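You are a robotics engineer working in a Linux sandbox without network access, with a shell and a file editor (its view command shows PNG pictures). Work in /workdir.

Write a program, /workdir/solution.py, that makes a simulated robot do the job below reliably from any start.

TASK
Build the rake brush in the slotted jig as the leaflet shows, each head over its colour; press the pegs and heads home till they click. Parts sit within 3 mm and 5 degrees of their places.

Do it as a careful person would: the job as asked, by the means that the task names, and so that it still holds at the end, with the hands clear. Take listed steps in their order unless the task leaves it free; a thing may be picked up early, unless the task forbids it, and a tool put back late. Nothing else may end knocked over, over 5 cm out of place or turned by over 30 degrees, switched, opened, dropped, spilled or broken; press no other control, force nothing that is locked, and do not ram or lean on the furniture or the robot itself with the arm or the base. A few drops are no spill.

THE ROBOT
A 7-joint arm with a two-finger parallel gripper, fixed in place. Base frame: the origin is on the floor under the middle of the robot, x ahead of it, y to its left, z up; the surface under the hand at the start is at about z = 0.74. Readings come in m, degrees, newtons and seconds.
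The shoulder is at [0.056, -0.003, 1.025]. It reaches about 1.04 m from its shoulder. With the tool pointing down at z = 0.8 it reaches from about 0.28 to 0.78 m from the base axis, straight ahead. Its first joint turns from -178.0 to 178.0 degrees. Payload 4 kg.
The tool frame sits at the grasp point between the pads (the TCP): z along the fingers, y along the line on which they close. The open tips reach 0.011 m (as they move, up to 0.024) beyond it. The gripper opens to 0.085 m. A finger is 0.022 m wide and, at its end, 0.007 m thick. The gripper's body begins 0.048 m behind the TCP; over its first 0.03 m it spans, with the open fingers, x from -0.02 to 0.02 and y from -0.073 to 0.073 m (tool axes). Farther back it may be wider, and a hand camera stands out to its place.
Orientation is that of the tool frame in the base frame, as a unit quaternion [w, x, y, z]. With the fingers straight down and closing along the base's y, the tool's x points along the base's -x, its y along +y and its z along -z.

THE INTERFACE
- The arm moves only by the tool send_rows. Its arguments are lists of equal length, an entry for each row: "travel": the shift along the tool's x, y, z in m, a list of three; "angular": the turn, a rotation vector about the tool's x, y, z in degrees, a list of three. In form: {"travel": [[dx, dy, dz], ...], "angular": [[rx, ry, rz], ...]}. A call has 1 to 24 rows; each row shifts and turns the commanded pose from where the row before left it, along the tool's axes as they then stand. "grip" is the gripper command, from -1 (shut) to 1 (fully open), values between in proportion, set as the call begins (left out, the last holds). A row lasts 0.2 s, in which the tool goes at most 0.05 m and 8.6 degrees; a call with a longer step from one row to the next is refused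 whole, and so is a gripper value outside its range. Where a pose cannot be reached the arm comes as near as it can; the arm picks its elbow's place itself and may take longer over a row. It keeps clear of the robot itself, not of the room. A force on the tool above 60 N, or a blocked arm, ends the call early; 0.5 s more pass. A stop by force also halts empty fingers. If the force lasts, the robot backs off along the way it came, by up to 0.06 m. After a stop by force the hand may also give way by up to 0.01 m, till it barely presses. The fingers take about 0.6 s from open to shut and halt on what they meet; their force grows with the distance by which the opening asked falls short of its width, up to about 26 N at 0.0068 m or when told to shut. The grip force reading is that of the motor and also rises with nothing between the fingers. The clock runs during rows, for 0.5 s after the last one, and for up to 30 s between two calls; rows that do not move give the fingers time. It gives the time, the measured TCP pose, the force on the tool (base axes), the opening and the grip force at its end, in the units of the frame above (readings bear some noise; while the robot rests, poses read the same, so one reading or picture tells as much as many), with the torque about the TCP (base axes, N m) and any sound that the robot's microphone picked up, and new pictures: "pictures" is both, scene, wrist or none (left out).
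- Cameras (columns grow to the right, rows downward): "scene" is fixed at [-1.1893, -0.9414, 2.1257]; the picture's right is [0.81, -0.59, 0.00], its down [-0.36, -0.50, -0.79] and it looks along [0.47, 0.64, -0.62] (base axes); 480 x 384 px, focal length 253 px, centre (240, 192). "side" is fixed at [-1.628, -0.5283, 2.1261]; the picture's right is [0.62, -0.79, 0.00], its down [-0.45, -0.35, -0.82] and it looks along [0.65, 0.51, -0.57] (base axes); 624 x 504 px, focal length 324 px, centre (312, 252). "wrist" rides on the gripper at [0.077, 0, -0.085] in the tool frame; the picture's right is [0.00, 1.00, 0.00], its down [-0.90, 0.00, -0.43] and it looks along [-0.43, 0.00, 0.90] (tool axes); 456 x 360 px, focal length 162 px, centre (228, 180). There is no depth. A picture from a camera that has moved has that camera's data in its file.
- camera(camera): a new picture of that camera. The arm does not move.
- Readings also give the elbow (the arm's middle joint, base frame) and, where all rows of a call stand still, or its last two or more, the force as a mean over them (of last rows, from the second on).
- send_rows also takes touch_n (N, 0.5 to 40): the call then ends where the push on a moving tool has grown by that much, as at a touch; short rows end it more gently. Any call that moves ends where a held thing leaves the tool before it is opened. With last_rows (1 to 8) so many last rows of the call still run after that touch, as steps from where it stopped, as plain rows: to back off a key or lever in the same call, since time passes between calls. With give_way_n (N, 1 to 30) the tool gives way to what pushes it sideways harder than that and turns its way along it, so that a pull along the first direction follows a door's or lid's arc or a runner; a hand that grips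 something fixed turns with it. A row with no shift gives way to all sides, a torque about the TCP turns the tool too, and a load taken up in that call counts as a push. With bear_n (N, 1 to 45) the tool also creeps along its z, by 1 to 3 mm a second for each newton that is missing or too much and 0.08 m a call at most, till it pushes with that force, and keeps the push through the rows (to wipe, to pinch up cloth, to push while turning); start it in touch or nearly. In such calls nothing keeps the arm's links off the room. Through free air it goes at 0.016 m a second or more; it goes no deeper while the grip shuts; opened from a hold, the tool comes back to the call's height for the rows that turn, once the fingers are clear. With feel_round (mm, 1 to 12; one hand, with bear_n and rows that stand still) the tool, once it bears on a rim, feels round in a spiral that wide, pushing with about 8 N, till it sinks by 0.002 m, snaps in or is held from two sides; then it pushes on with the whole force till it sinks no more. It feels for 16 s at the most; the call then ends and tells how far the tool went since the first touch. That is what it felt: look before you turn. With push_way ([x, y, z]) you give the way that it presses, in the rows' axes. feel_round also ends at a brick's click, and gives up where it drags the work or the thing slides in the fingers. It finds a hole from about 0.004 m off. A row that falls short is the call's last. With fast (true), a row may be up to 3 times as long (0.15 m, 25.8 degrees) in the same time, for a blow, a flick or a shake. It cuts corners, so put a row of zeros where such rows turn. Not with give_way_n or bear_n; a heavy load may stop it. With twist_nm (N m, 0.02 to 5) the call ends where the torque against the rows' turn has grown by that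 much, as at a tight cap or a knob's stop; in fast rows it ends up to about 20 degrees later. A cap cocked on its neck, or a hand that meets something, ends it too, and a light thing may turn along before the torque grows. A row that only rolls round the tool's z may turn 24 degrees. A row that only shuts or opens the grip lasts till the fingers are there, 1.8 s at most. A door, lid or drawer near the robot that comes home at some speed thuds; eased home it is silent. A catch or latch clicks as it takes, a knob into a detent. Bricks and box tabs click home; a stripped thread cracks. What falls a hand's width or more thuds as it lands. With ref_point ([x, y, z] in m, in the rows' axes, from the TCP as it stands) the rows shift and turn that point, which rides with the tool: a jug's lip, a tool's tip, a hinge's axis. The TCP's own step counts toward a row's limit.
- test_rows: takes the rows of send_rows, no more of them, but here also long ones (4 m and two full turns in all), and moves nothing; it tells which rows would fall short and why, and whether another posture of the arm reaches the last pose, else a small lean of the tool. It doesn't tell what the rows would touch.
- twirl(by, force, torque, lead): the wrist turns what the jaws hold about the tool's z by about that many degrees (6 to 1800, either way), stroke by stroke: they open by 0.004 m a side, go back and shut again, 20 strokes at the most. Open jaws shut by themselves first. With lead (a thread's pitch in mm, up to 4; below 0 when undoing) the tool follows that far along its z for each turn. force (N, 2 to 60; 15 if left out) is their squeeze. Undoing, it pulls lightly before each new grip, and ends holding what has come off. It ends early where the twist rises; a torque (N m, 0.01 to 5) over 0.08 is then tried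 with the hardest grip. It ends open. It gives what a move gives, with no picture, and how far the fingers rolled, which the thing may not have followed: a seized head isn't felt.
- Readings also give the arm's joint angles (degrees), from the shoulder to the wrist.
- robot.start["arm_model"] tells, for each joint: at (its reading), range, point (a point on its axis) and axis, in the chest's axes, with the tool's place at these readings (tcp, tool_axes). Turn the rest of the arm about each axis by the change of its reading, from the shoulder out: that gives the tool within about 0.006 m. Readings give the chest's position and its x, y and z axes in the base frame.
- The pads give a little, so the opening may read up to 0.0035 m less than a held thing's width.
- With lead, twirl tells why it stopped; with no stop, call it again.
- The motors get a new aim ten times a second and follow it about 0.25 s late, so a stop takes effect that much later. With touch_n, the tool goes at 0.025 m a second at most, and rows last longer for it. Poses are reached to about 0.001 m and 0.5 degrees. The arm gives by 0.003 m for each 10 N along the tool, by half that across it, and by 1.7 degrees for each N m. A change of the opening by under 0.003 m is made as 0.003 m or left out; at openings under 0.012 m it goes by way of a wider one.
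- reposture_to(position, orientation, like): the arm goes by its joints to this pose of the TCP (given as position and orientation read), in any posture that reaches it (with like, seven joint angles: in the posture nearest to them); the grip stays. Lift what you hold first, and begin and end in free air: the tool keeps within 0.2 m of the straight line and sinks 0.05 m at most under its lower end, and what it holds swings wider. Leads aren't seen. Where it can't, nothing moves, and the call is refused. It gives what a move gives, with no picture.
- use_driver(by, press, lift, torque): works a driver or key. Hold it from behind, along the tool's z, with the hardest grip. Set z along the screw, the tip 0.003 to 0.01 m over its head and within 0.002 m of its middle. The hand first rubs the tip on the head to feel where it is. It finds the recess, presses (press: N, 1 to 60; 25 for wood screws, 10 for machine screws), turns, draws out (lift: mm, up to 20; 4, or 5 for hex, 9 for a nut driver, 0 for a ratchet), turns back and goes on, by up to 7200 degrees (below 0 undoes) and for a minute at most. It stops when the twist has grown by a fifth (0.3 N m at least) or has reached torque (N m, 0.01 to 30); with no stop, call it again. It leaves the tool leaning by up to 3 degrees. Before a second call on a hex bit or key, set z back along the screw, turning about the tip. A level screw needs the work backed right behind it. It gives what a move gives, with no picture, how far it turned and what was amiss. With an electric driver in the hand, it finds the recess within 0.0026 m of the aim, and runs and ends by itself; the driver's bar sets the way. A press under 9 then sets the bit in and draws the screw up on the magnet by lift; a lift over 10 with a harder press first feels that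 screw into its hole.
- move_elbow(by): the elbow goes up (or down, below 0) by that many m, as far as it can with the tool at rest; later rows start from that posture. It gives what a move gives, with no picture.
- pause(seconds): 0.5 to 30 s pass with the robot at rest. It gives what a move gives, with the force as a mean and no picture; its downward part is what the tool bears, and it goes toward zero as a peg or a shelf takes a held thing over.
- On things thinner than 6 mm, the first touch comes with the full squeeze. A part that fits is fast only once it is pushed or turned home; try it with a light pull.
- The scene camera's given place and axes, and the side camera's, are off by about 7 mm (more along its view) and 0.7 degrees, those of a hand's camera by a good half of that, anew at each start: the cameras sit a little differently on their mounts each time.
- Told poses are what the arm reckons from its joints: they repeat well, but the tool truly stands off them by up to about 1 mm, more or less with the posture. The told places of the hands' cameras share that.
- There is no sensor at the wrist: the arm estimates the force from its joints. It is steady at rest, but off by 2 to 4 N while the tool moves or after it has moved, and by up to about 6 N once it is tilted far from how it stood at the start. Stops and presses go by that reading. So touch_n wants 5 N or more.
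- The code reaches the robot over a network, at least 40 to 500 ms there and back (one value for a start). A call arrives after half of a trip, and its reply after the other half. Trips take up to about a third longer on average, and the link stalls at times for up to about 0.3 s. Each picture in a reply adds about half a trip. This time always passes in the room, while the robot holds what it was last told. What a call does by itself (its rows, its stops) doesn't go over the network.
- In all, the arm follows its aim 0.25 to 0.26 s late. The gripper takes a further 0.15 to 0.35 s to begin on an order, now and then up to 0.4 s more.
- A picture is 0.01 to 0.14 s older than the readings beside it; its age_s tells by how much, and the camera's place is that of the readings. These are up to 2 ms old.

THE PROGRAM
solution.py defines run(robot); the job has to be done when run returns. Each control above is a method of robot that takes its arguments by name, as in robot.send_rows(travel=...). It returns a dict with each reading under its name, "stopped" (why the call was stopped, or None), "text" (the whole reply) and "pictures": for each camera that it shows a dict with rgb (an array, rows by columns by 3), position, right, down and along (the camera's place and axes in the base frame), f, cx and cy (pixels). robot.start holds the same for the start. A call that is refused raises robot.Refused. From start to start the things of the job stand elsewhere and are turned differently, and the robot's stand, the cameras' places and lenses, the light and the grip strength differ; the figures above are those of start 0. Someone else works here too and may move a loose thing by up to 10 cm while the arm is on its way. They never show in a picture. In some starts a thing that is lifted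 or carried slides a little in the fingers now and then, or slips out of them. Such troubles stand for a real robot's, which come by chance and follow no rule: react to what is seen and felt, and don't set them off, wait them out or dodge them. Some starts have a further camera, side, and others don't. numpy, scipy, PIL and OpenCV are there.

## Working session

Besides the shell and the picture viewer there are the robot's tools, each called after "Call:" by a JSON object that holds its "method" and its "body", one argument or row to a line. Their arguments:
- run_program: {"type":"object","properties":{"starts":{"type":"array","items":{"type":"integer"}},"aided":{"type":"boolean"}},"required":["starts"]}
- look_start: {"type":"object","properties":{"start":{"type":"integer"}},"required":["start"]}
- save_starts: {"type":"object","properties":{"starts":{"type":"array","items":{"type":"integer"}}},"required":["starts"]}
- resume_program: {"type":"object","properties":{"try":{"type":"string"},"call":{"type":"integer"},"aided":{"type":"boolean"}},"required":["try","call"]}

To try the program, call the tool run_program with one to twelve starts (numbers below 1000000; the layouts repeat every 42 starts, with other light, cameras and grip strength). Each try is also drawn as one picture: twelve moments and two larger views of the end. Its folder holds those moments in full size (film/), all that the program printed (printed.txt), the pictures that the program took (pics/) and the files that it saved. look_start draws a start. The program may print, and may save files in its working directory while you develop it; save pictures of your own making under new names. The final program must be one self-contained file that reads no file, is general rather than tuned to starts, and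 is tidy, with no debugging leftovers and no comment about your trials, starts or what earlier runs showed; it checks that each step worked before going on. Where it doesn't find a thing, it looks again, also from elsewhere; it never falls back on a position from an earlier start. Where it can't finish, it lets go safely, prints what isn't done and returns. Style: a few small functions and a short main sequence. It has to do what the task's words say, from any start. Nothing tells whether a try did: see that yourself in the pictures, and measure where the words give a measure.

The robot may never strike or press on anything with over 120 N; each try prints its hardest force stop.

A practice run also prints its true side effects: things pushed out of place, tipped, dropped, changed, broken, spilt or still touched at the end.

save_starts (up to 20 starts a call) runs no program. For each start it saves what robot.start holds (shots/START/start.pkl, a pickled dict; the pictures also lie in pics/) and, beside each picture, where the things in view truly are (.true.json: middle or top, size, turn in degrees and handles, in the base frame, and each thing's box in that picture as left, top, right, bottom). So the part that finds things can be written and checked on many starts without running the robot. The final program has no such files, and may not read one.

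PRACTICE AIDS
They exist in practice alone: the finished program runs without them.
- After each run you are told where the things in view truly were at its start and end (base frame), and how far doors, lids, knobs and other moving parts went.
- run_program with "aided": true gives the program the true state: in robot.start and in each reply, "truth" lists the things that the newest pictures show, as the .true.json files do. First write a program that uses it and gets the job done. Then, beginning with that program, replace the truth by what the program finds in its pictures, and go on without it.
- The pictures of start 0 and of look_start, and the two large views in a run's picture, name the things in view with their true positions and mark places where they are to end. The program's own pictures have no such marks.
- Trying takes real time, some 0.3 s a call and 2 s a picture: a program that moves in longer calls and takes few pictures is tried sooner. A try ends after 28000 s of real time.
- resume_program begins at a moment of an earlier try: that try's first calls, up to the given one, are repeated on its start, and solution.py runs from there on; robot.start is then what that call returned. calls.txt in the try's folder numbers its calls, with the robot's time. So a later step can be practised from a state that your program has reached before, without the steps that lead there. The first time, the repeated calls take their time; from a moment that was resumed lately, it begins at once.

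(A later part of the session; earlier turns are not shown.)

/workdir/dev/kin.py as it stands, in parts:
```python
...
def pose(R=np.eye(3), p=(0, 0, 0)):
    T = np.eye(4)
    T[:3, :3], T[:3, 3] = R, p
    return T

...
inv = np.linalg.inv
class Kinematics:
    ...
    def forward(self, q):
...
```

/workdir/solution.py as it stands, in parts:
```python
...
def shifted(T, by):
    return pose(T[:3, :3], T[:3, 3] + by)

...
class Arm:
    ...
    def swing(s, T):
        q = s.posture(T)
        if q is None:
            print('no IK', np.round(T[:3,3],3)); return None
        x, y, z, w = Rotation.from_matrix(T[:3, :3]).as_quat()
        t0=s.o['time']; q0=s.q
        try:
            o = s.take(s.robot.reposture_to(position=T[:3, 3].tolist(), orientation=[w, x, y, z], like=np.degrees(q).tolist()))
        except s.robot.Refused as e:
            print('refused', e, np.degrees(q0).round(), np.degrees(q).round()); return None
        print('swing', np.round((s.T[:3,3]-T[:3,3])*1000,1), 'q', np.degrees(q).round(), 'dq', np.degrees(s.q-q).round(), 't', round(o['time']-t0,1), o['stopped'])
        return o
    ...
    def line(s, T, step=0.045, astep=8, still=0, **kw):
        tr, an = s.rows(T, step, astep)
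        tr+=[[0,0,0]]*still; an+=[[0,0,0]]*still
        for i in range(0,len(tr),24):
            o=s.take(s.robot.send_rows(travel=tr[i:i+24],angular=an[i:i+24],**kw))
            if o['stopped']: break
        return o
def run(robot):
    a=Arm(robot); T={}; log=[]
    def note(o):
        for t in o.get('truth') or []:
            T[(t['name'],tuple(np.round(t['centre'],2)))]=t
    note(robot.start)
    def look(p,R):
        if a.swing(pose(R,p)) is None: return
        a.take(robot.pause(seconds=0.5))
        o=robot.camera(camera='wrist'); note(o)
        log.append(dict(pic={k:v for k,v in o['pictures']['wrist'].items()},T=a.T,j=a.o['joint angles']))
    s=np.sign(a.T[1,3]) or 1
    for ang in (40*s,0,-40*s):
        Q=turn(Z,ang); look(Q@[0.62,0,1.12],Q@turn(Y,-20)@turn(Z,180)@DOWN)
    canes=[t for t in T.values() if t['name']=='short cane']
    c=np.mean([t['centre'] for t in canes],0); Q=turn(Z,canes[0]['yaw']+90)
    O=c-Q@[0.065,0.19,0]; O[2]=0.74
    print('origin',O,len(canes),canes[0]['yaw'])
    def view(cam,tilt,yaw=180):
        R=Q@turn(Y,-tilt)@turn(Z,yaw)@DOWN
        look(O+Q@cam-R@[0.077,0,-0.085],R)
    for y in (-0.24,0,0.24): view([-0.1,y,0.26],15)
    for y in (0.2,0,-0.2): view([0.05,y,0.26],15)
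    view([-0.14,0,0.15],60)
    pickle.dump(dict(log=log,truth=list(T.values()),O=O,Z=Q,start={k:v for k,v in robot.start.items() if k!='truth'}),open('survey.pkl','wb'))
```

View /workdir/view/m.png

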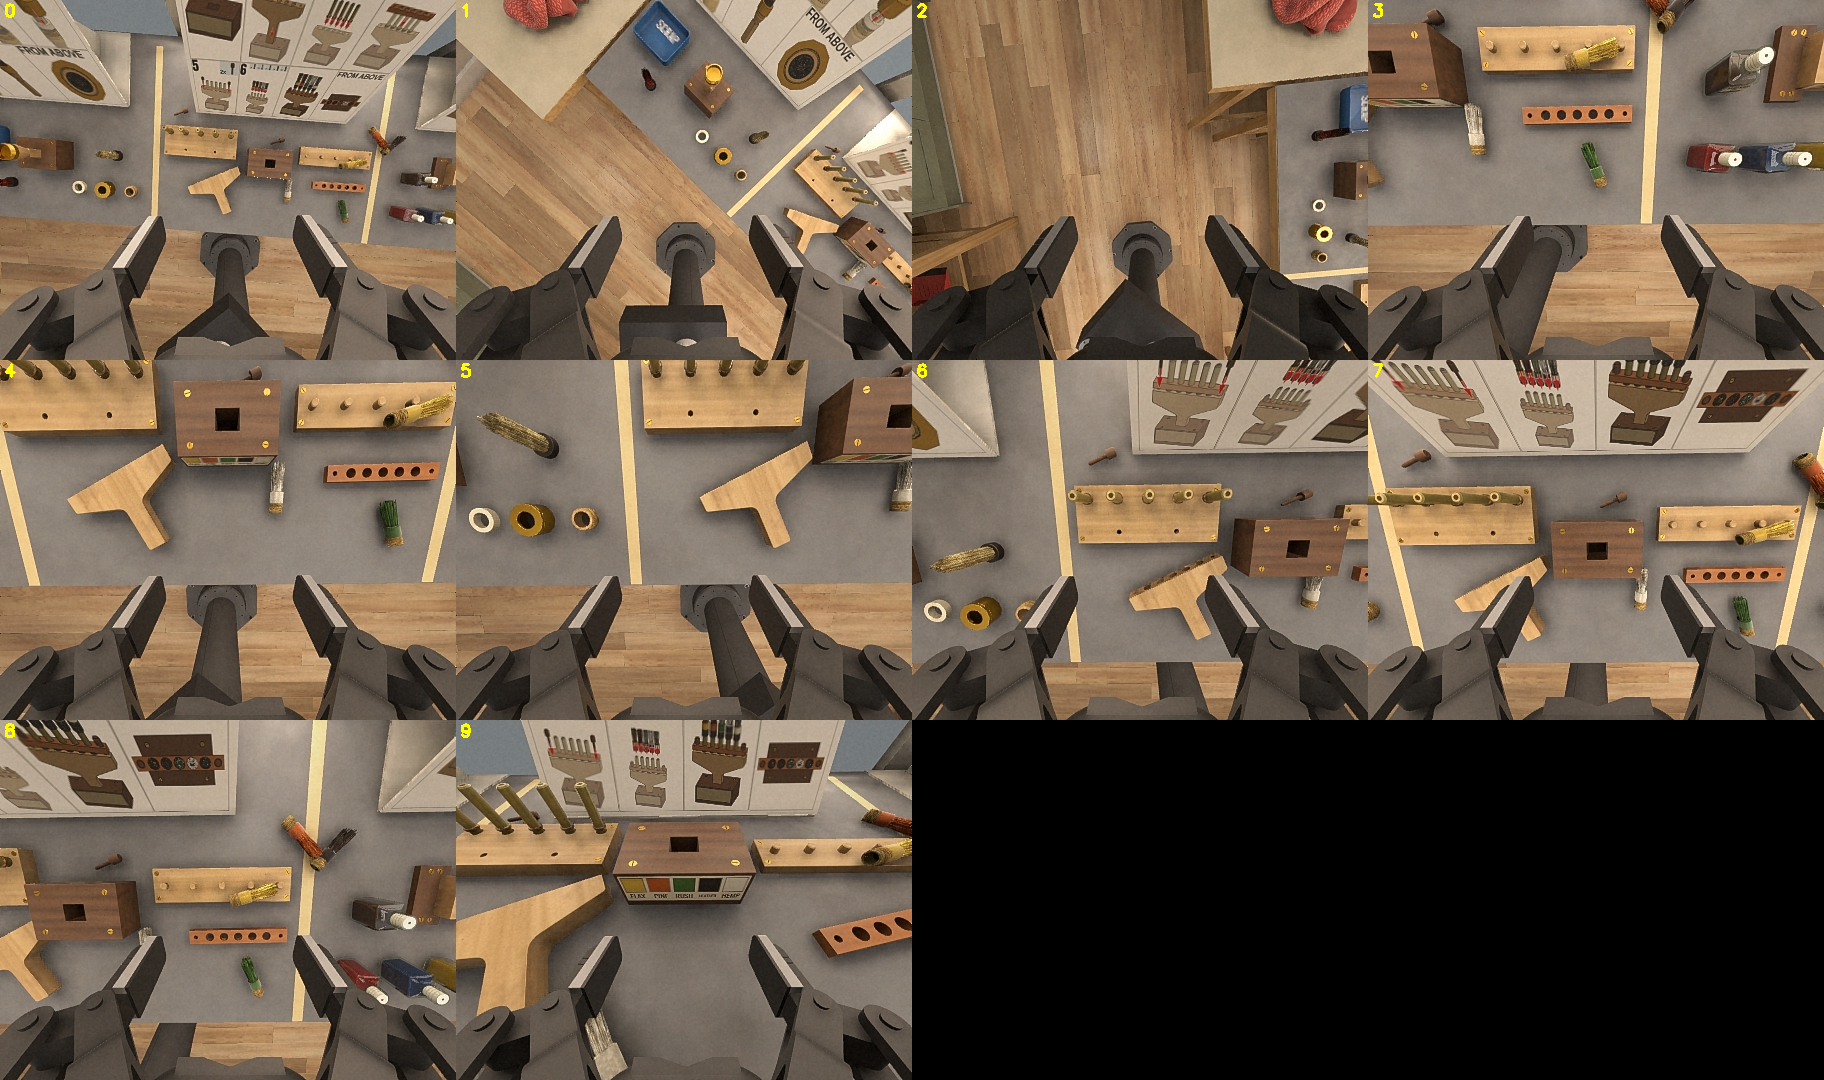

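```bash
cd /workdir; python3 - <<'EOF'
import sys; sys.path.insert(0,'dev')
from kin import *
d=pickle.load(open('runs/006_start0/survey.pkl','rb'))
k=Kinematics(d['start'])
for l in d['log']:
    T,_,_=k.forward(np.radians([l['j']])); print(np.round((T[0,:3,3]-l['T'][:3,3])*1000,1),end=' ')
q0,q1=np.radians(d['log'][-2]['j']),np.radians(d['log'][-1]['j'])
T,_,_=k.forward(np.linspace(q0,q1,11)); print(); print(np.round(T[:,:3,3],3))
# camera pose in tool
for l in d['log'][:3]:
    p=l['pic']; C=pose(np.array([p['right'],p['down'],p['along']]).T,p['position']); print(np.round(inv(l['T'])@C,4)[:3].ravel())
EOF
```

```text
[-0.5  0.4 -0.7] [-0.4  0.1 -0.6] [-0.4  0.6 -0.2] [0.2 0.1 0. ] [0.4 0.1 0.1] [-0.   0.2  0.4] [-0.  -0.3  0.5] [ 0.2 -0.4  0.9] [-0.   0.2  0.2] [-0.1  0.2 -0.4] 
[[ 0.297 -0.65   0.898]
 [ 0.294 -0.661  0.853]
 [ 0.293 -0.664  0.813]
 [ 0.294 -0.659  0.781]
 [ 0.298 -0.646  0.755]
 [ 0.306 -0.625  0.738]
 [ 0.317 -0.597  0.728]
 [ 0.33  -0.563  0.727]
 [ 0.343 -0.523  0.735]
 [ 0.356 -0.48   0.753]
 [ 0.366 -0.436  0.78 ]]
[ 2.700e-03 -9.016e-01 -4.325e-01  7.680e-02  1.000e+00  1.900e-03
  2.400e-03 -4.000e-04 -1.500e-03 -4.325e-01  9.017e-01 -8.440e-02]
[ 1.100e-03 -9.022e-01 -4.313e-01  7.700e-02  1.000e+00  1.300e-03
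 -1.000e-04  1.000e-04  7.000e-04 -4.313e-01  9.022e-01 -8.450e-02]
[ 2.000e-04 -9.020e-01 -4.319e-01  7.710e-02  1.000e+00  4.000e-04
 -2.000e-04  0.000e+00  3.000e-04 -4.318e-01  9.019e-01 -8.440e-02]
```

```bash
cd /workdir; python3 - <<'EOF'
s=open('solution.py').read()
s=s.replace("    view([-0.14,0,0.15],60)\n","    view([-0.14,0,0.26],45)\n    a.line(shifted(a.T,[0,0,-0.07]),still=2); o=robot.camera(camera='wrist'); note(o); log.append(dict(pic=o['pictures']['wrist'],T=a.T,j=a.o['joint angles']))\n")
s=s.replace("print('swing'","0 and print('swing'")
open('solution.py','w').write(s)
EOF
cp solution.py dev/survey_prog.py
```

```text
(no output)
```

Call:
{"method": "run_program", "body": {
  "starts": [1,2,3,4,5,6,7],
  "aided": true
}}

```text
start 1: the program ran to its end; ended at 58 s after 32 calls; force stops 0; side effects: none; picture: runs/007_start1/film.png
truly, at the start (base frame, m): brush stock middle [0.534, 0.065, 0.751], turned -92.0 degrees; brush yoke middle [0.534, -0.351, 0.745], turned 161.0 degrees; flax brush head middle [0.515, -0.112, 0.749], turned -143.0 degrees; pine brush head middle [0.559, -0.265, 0.749], turned 1.0 degrees; rush brush head middle [0.757, -0.335, 0.749], turned 129.0 degrees; hemp brush head middle [0.652, -0.323, 0.749], turned -81.0 degrees; locking peg middle [0.653, 0.074, 0.746], turned 23.0 degrees; locking peg middle [0.671, -0.174, 0.746], turned 166.0 degrees; madder ink bottle middle [0.56, -0.49, 0.775], turned -95.0 degrees
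truly, at the end (base frame, m): brush stock middle [0.534, 0.065, 0.751], turned -92.0 degrees; brush yoke middle [0.534, -0.351, 0.745], turned 161.0 degrees; short cane middle [0.737, 0.172, 0.778], turned -90.0 degrees; short cane middle [0.737, 0.131, 0.778], turned -90.0 degrees; short cane middle [0.737, 0.09, 0.778], turned -90.0 degrees; short cane middle [0.737, 0.049, 0.778], turned -90.0 degrees; short cane middle [0.737, 0.008, 0.778], turned -90.0 degrees; flax brush head middle [0.515, -0.112, 0.749], turned -143.0 degrees; pine brush head middle [0.559, -0.265, 0.749], turned 1.0 degrees; rush brush head middle [0.757, -0.335, 0.749], turned 129.0 degrees; heather brush head middle [0.565, -0.082, 0.749], turned 147.0 degrees; hemp brush head middle [0.652, -0.323, 0.749], turned -81.0 degrees; locking peg middle [0.653, 0.074, 0.746], turned 23.0 degrees; locking peg middle [0.671, -0.174, 0.746], turned 166.0 degrees; rake brush leaflet middle [0.889, -0.175, 0.873], turned -87.0 degrees; madder ink bottle middle [0.56, -0.49, 0.775], turned -95.0 degrees
origin [ 0.672 -0.1    0.74 ] 5 -90.0

start 2: the program ran to its end; ended at 46 s after 29 calls; force stops 0; side effects: none; picture: runs/007_start2/film.png
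truly, at the start (base frame, m): brush stock middle [0.462, 0.209, 0.751], turned -105.0 degrees; brush yoke middle [0.472, -0.273, 0.745], turned 15.0 degrees; short cane middle [0.637, 0.272, 0.778], turned -90.0 degrees; short cane middle [0.637, 0.231, 0.778], turned -90.0 degrees; short cane middle [0.637, 0.19, 0.778], turned -90.0 degrees; short cane middle [0.637, 0.149, 0.778], turned -90.0 degrees; short cane middle [0.637, 0.108, 0.778], turned -90.0 degrees; flax brush head middle [0.551, -0.108, 0.756], turned -113.0 degrees; pine brush head middle [0.371, -0.049, 0.749], turned -51.0 degrees; rush brush head middle [0.441, 0.009, 0.749], turned 70.0 degrees; heather brush head middle [0.664, -0.188, 0.749], turned -178.0 degrees; hemp brush head middle [0.611, -0.07, 0.749], turned -2.0 degrees; locking peg middle [0.667, 0.142, 0.746], turned -111.0 degrees; rake brush leaflet middle [0.798, 0.015, 0.873], turned -89.0 degrees; madder ink bottle middle [0.46, -0.39, 0.775], turned -95.0 degrees; walnut ink bottle middle [0.56, -0.405, 0.775], turned -86.0 degrees
truly, at the end (base frame, m): brush stock middle [0.462, 0.209, 0.751], turned -105.0 degrees; brush yoke middle [0.472, -0.273, 0.745], turned 15.0 degrees; flax brush head middle [0.551, -0.108, 0.756], turned -113.0 degrees; pine brush head middle [0.371, -0.049, 0.749], turned -51.0 degrees; rush brush head middle [0.441, 0.009, 0.749], turned 70.0 degrees; heather brush head middle [0.664, -0.188, 0.749], turned -178.0 degrees; hemp brush head middle [0.611, -0.07, 0.749], turned -2.0 degrees; walnut ink bottle middle [0.56, -0.405, 0.775], turned -86.0 degrees; madder ink bottle middle [0.46, -0.39, 0.775], turned -95.0 degrees; woad ink bottle middle [0.46, -0.465, 0.775], turned -84.0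 degrees; rake brush leaflet middle [0.798, 0.015, 0.873], turned -89.0 degrees; weld ink bottle middle [0.46, -0.54, 0.775], turned -98.0 degrees; ink stand middle [0.58, -0.62, 0.754], turned -90.0 degrees
origin [0.572 0.    0.74 ] 5 -90.0
no IK [0.438 0.    0.885]

start 3: the program ran to its end; ended at 55 s after 29 calls; force stops 0; side effects: none; picture: runs/007_start3/film.png
truly, at the start (base frame, m): brush stock middle [0.511, 0.07, 0.751], turned -90.0 degrees; brush yoke middle [0.461, -0.328, 0.745], turned -54.0 degrees; short cane middle [0.687, 0.172, 0.778], turned -90.0 degrees; short cane middle [0.687, 0.131, 0.778], turned -90.0 degrees; short cane middle [0.687, 0.09, 0.778], turned -90.0 degrees; short cane middle [0.687, 0.049, 0.778], turned -90.0 degrees; flax brush head middle [0.456, -0.267, 0.755], turned -36.0 degrees; pine brush head middle [0.566, -0.301, 0.749], turned 159.0 degrees; rush brush head middle [0.505, -0.087, 0.749], turned -141.0 degrees; heather brush head middle [0.521, -0.178, 0.749], turned 7.0 degrees; hemp brush head middle [0.596, -0.022, 0.749], turned -103.0 degrees; locking peg middle [0.573, -0.245, 0.746], turned 169.0 degrees; madder ink bottle middle [0.51, -0.49, 0.775], turned -95.0 degrees; woad ink bottle middle [0.51, -0.565, 0.775], turned -84.0 degrees; walnut ink bottle middle [0.61, -0.505, 0.775], turned -86.0 degrees
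truly, at the end (base frame, m): brush stock middle [0.511, 0.07, 0.751], turned -90.0 degrees; brush yoke middle [0.461, -0.328, 0.745], turned -54.0 degrees; flax brush head middle [0.456, -0.267, 0.755], turned -36.0 degrees; pine brush head middle [0.566, -0.301, 0.749], turned 159.0 degrees; rush brush head middle [0.505, -0.087, 0.749], turned -141.0 degrees; heather brush head middle [0.521, -0.178, 0.749], turned 7.0 degrees; locking peg middle [0.716, -0.242, 0.746], turned -137.0 degrees; locking peg middle [0.573, -0.245, 0.746], turned 169.0 degrees; walnut ink bottle middle [0.61, -0.505, 0.775], turned -86.0 degrees; madder ink bottle middle [0.51, -0.49, 0.775], turned -95.0 degrees; woad ink bottle middle [0.51, -0.565, 0.775], turned -84.0 degrees; rake brush leaflet middle [0.844, -0.1, 0.873], turned -90.0 degrees; weld ink bottle middle [0.51, -0.64, 0.775], turned -98.0 degrees; ink stand middle [0.63, -0.72, 0.754], turned -90.0 degrees
origin [ 0.622 -0.1    0.74 ] 5 -90.0
no IK [ 0.488 -0.1    0.885]

start 4: the program ran to its end; ended at 45 s after 29 calls; force stops 0; side effects: none; picture: runs/007_start4/film.png
truly, at the start (base frame, m): brush stock middle [0.56, 0.153, 0.751], turned -71.0 degrees; brush yoke middle [0.529, -0.308, 0.745], turned -133.0 degrees; short cane middle [0.737, 0.222, 0.778], turned -90.0 degrees; short cane middle [0.737, 0.181, 0.778], turned -90.0 degrees; short cane middle [0.737, 0.14, 0.778], turned -90.0 degrees; flax brush head middle [0.531, -0.011, 0.749], turned -117.0 degrees; pine brush head middle [0.761, -0.37, 0.749], turned 102.0 degrees; rush brush head middle [0.618, -0.282, 0.749], turned 69.0 degrees; heather brush head middle [0.57, 0.004, 0.749], turned 46.0 degrees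; hemp brush head middle [0.692, -0.395, 0.749], turned -90.0 degrees; locking peg middle [0.511, -0.134, 0.746], turned 134.0 degrees; twine bridle middle [0.56, 0.335, 0.749], turned -90.0 degrees; brass collar middle [0.56, 0.41, 0.751], turned -90.0 degrees; clamp ring middle [0.56, 0.49, 0.744], turned -90.0 degrees; new tuft middle [0.66, 0.38, 0.777], turned -90.0 degrees; paintbrush handle middle [0.65, 0.56, 0.799], turned -90.0 degrees
truly, at the end (base frame, m): brush stock middle [0.56, 0.153, 0.751], turned -71.0 degrees; brush yoke middle [0.529, -0.308, 0.745], turned -133.0 degrees; flax brush head middle [0.531, -0.011, 0.749], turned -117.0 degrees; pine brush head middle [0.761, -0.37, 0.749], turned 102.0 degrees; rush brush head middle [0.618, -0.282, 0.749], turned 69.0 degrees; heather brush head middle [0.57, 0.004, 0.749], turned 46.0 degrees; hemp brush head middle [0.692, -0.395, 0.749], turned -90.0 degrees; locking peg middle [0.511, -0.134, 0.746], turned 134.0 degrees; walnut ink bottle middle [0.66, -0.455, 0.775], turned -86.0 degrees; madder ink bottle middle [0.56, -0.44, 0.775], turned -95.0 degrees; rake brush leaflet middle [0.871, -0.066, 0.873], turned -93.0 degrees; woad ink bottle middle [0.56, -0.515, 0.775], turned -84.0 degrees; weld ink bottle middle [0.56, -0.59, 0.775], turned -98.0 degrees; ink stand middle [0.68, -0.67, 0.754], turned -90.0 degrees
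origin [ 0.672 -0.05   0.74 ] 5 -90.0
no IK [ 0.538 -0.05   0.885]

start 5: the program ran to its end; ended at 42 s after 29 calls; force stops 0; side effects: none; picture: runs/007_start5/film.png
truly, at the start (base frame, m): brush stock middle [0.533, 0.059, 0.751], turned -73.0 degrees; brush yoke middle [0.506, -0.195, 0.745], turned -55.0 degrees; short cane middle [0.687, 0.131, 0.778], turned -90.0 degrees; short cane middle [0.687, 0.09, 0.778], turned -90.0 degrees; short cane middle [0.687, 0.049, 0.778], turned -90.0 degrees; short cane middle [0.687, 0.008, 0.778], turned -90.0 degrees; flax brush head middle [0.468, -0.141, 0.759], turned 116.0 degrees; rush brush head middle [0.507, -0.143, 0.755], turned 81.0 degrees; heather brush head middle [0.465, -0.204, 0.749], turned 111.0 degrees; hemp brush head middle [0.454, -0.24, 0.749], turned 116.0 degrees; locking peg middle [0.43, 0.058, 0.746], turned -117.0 degrees; locking peg middle [0.522, -0.077, 0.746], turned 162.0 degrees; rake brush leaflet middle [0.825, -0.017, 0.873], turned -94.0 degrees; twine bridle middle [0.51, 0.285, 0.749], turned -90.0 degrees; new tuft middle [0.61, 0.33, 0.777], turned -90.0 degrees
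truly, at the end (base frame, m): brush stock middle [0.533, 0.059, 0.751], turned -73.0 degrees; brush yoke middle [0.506, -0.195, 0.745], turned -55.0 degrees; flax brush head middle [0.468, -0.141, 0.759], turned 116.0 degrees; pine brush head middle [0.682, -0.171, 0.749], turned 17.0 degrees; rush brush head middle [0.507, -0.143, 0.755], turned 81.0 degrees; heather brush head middle [0.465, -0.204, 0.749], turned 111.0 degrees; hemp brush head middle [0.454, -0.24, 0.749], turned 116.0 degrees; locking peg middle [0.522, -0.077, 0.746], turned 162.0 degrees; walnut ink bottle middle [0.61, -0.505, 0.775], turned -86.0 degrees; madder ink bottle middle [0.51, -0.49, 0.775], turned -95.0 degrees; woad ink bottle middle [0.51, -0.565, 0.775], turned -84.0 degrees; rake brush leaflet middle [0.825, -0.017, 0.873], turned -94.0 degrees; weld ink bottle middle [0.51, -0.64, 0.775], turned -98.0 degrees; ink stand middle [0.63, -0.72, 0.754], turned -90.0 degrees
origin [ 0.622 -0.1    0.74 ] 5 -90.0
no IK [ 0.488 -0.1    0.885]

start 6: the program ran to its end; ended at 43 s after 29 calls; force stops 0; side effects: none; picture: runs/007_start6/film.png
truly, at the start (base frame, m): brush stock middle [0.461, 0.12, 0.751], turned -90.0 degrees; brush yoke middle [0.494, -0.059, 0.745], turned 84.0 degrees; short cane middle [0.637, 0.222, 0.778], turned -90.0 degrees; short cane middle [0.637, 0.181, 0.778], turned -90.0 degrees; short cane middle [0.637, 0.14, 0.778], turned -90.0 degrees; short cane middle [0.637, 0.099, 0.778], turned -90.0 degrees; short cane middle [0.637, 0.058, 0.778], turned -90.0 degrees; flax brush head middle [0.509, -0.332, 0.749], turned 43.0 degrees; pine brush head middle [0.526, -0.383, 0.749], turned 123.0 degrees; rush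 brush head middle [0.505, -0.221, 0.749], turned -105.0 degrees; heather brush head middle [0.548, 0.05, 0.749], turned 103.0 degrees; hemp brush head middle [0.406, -0.204, 0.749], turned 99.0 degrees; locking peg middle [0.391, 0.012, 0.746], turned -48.0 degrees; locking peg middle [0.406, -0.1, 0.746], turned -64.0 degrees; madder ink bottle middle [0.46, -0.44, 0.775], turned -95.0 degrees; woad ink bottle middle [0.46, -0.515, 0.775], turned -84.0 degrees
truly, at the end (base frame, m): brush stock middle [0.461, 0.12, 0.751], turned -90.0 degrees; brush yoke middle [0.494, -0.059, 0.745], turned 84.0 degrees; flax brush head middle [0.509, -0.332, 0.749], turned 43.0 degrees; pine brush head middle [0.526, -0.383, 0.749], turned 123.0 degrees; rush brush head middle [0.505, -0.221, 0.749], turned -105.0 degrees; hemp brush head middle [0.406, -0.204, 0.749], turned 99.0 degrees; walnut ink bottle middle [0.56, -0.455, 0.775], turned -86.0 degrees; madder ink bottle middle [0.46, -0.44, 0.775], turned -95.0 degrees; woad ink bottle middle [0.46, -0.515, 0.775], turned -84.0 degrees; rake brush leaflet middle [0.778, 0.031, 0.873], turned -86.0 degrees; weld ink bottle middle [0.46, -0.59, 0.775], turned -98.0 degrees; ink stand middle [0.58, -0.67, 0.754], turned -90.0 degrees
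origin [ 0.572 -0.05   0.74 ] 5 -90.0
no IK [ 0.438 -0.05   0.885]

start 7: the program ran to its end; ended at 44 s after 29 calls; force stops 0; side effects: none; picture: runs/007_start7/film.png
truly, at the start (base frame, m): brush stock middle [0.399, 0.039, 0.751], turned -91.0 degrees; brush yoke middle [0.407, -0.289, 0.745], turned -143.0 degrees; short cane middle [0.587, 0.122, 0.778], turned -90.0 degrees; short cane middle [0.587, 0.081, 0.778], turned -90.0 degrees; short cane middle [0.587, 0.04, 0.778], turned -90.0 degrees; short cane middle [0.587, -0.001, 0.778], turned -90.0 degrees; short cane middle [0.587, -0.042, 0.778], turned -90.0 degrees; flax brush head middle [0.435, -0.108, 0.749], turned 41.0 degrees; pine brush head middle [0.381, -0.12, 0.749], turned -129.0 degrees; rush brush head middle [0.598, -0.471, 0.749], turned -144.0 degrees; heather brush head middle [0.323, -0.296, 0.749], turned -83.0 degrees; hemp brush head middle [0.524, -0.484, 0.749], turned -140.0 degrees; locking peg middle [0.492, -0.291, 0.746], turned -65.0 degrees; madder ink bottle middle [0.41, -0.54, 0.775], turned -95.0 degrees; walnut ink bottle middle [0.51, -0.555, 0.775], turned -86.0 degrees; woad ink bottle middle [0.41, -0.615, 0.775], turned -84.0 degrees
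truly, at the end (base frame, m): brush stock middle [0.399, 0.039, 0.751], turned -91.0 degrees; brush yoke middle [0.407, -0.289, 0.745], turned -143.0 degrees; short cane middle [0.587, -0.042, 0.778], turned -90.0 degrees; flax brush head middle [0.435, -0.108, 0.749], turned 41.0 degrees; pine brush head middle [0.381, -0.12, 0.749], turned -129.0 degrees; rush brush head middle [0.598, -0.471, 0.749], turned -144.0 degrees; heather brush head middle [0.323, -0.296, 0.749], turned -83.0 degrees; hemp brush head middle [0.524, -0.484, 0.749], turned -140.0 degrees; locking peg middle [0.492, -0.291, 0.746], turned -65.0 degrees; walnut ink bottle middle [0.51, -0.555, 0.775], turned -86.0 degrees; madder ink bottle middle [0.41, -0.54, 0.775], turned -95.0 degrees; rake brush leaflet middle [0.73, -0.147, 0.873], turned -91.0 degrees; woad ink bottle middle [0.41, -0.615, 0.775], turned -84.0 degrees; weld ink bottle middle [0.41, -0.69, 0.775], turned -98.0 degrees; ink stand middle [0.53, -0.77, 0.754], turned -90.0 degrees
origin [ 0.522 -0.15   0.74 ] 5 -90.0
no IK [ 0.388 -0.15   0.885]
```

```bash
cd /workdir; python3 - <<'EOF'
s=open('solution.py').read()
s=s.replace("view([-0.14,0,0.26],45)","view([-0.15,0.03,0.24],10,yaw=-30)")
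open('solution.py','w').write(s)
EOF
cp solution.py dev/survey_prog.py
```

```text
(no output)
```

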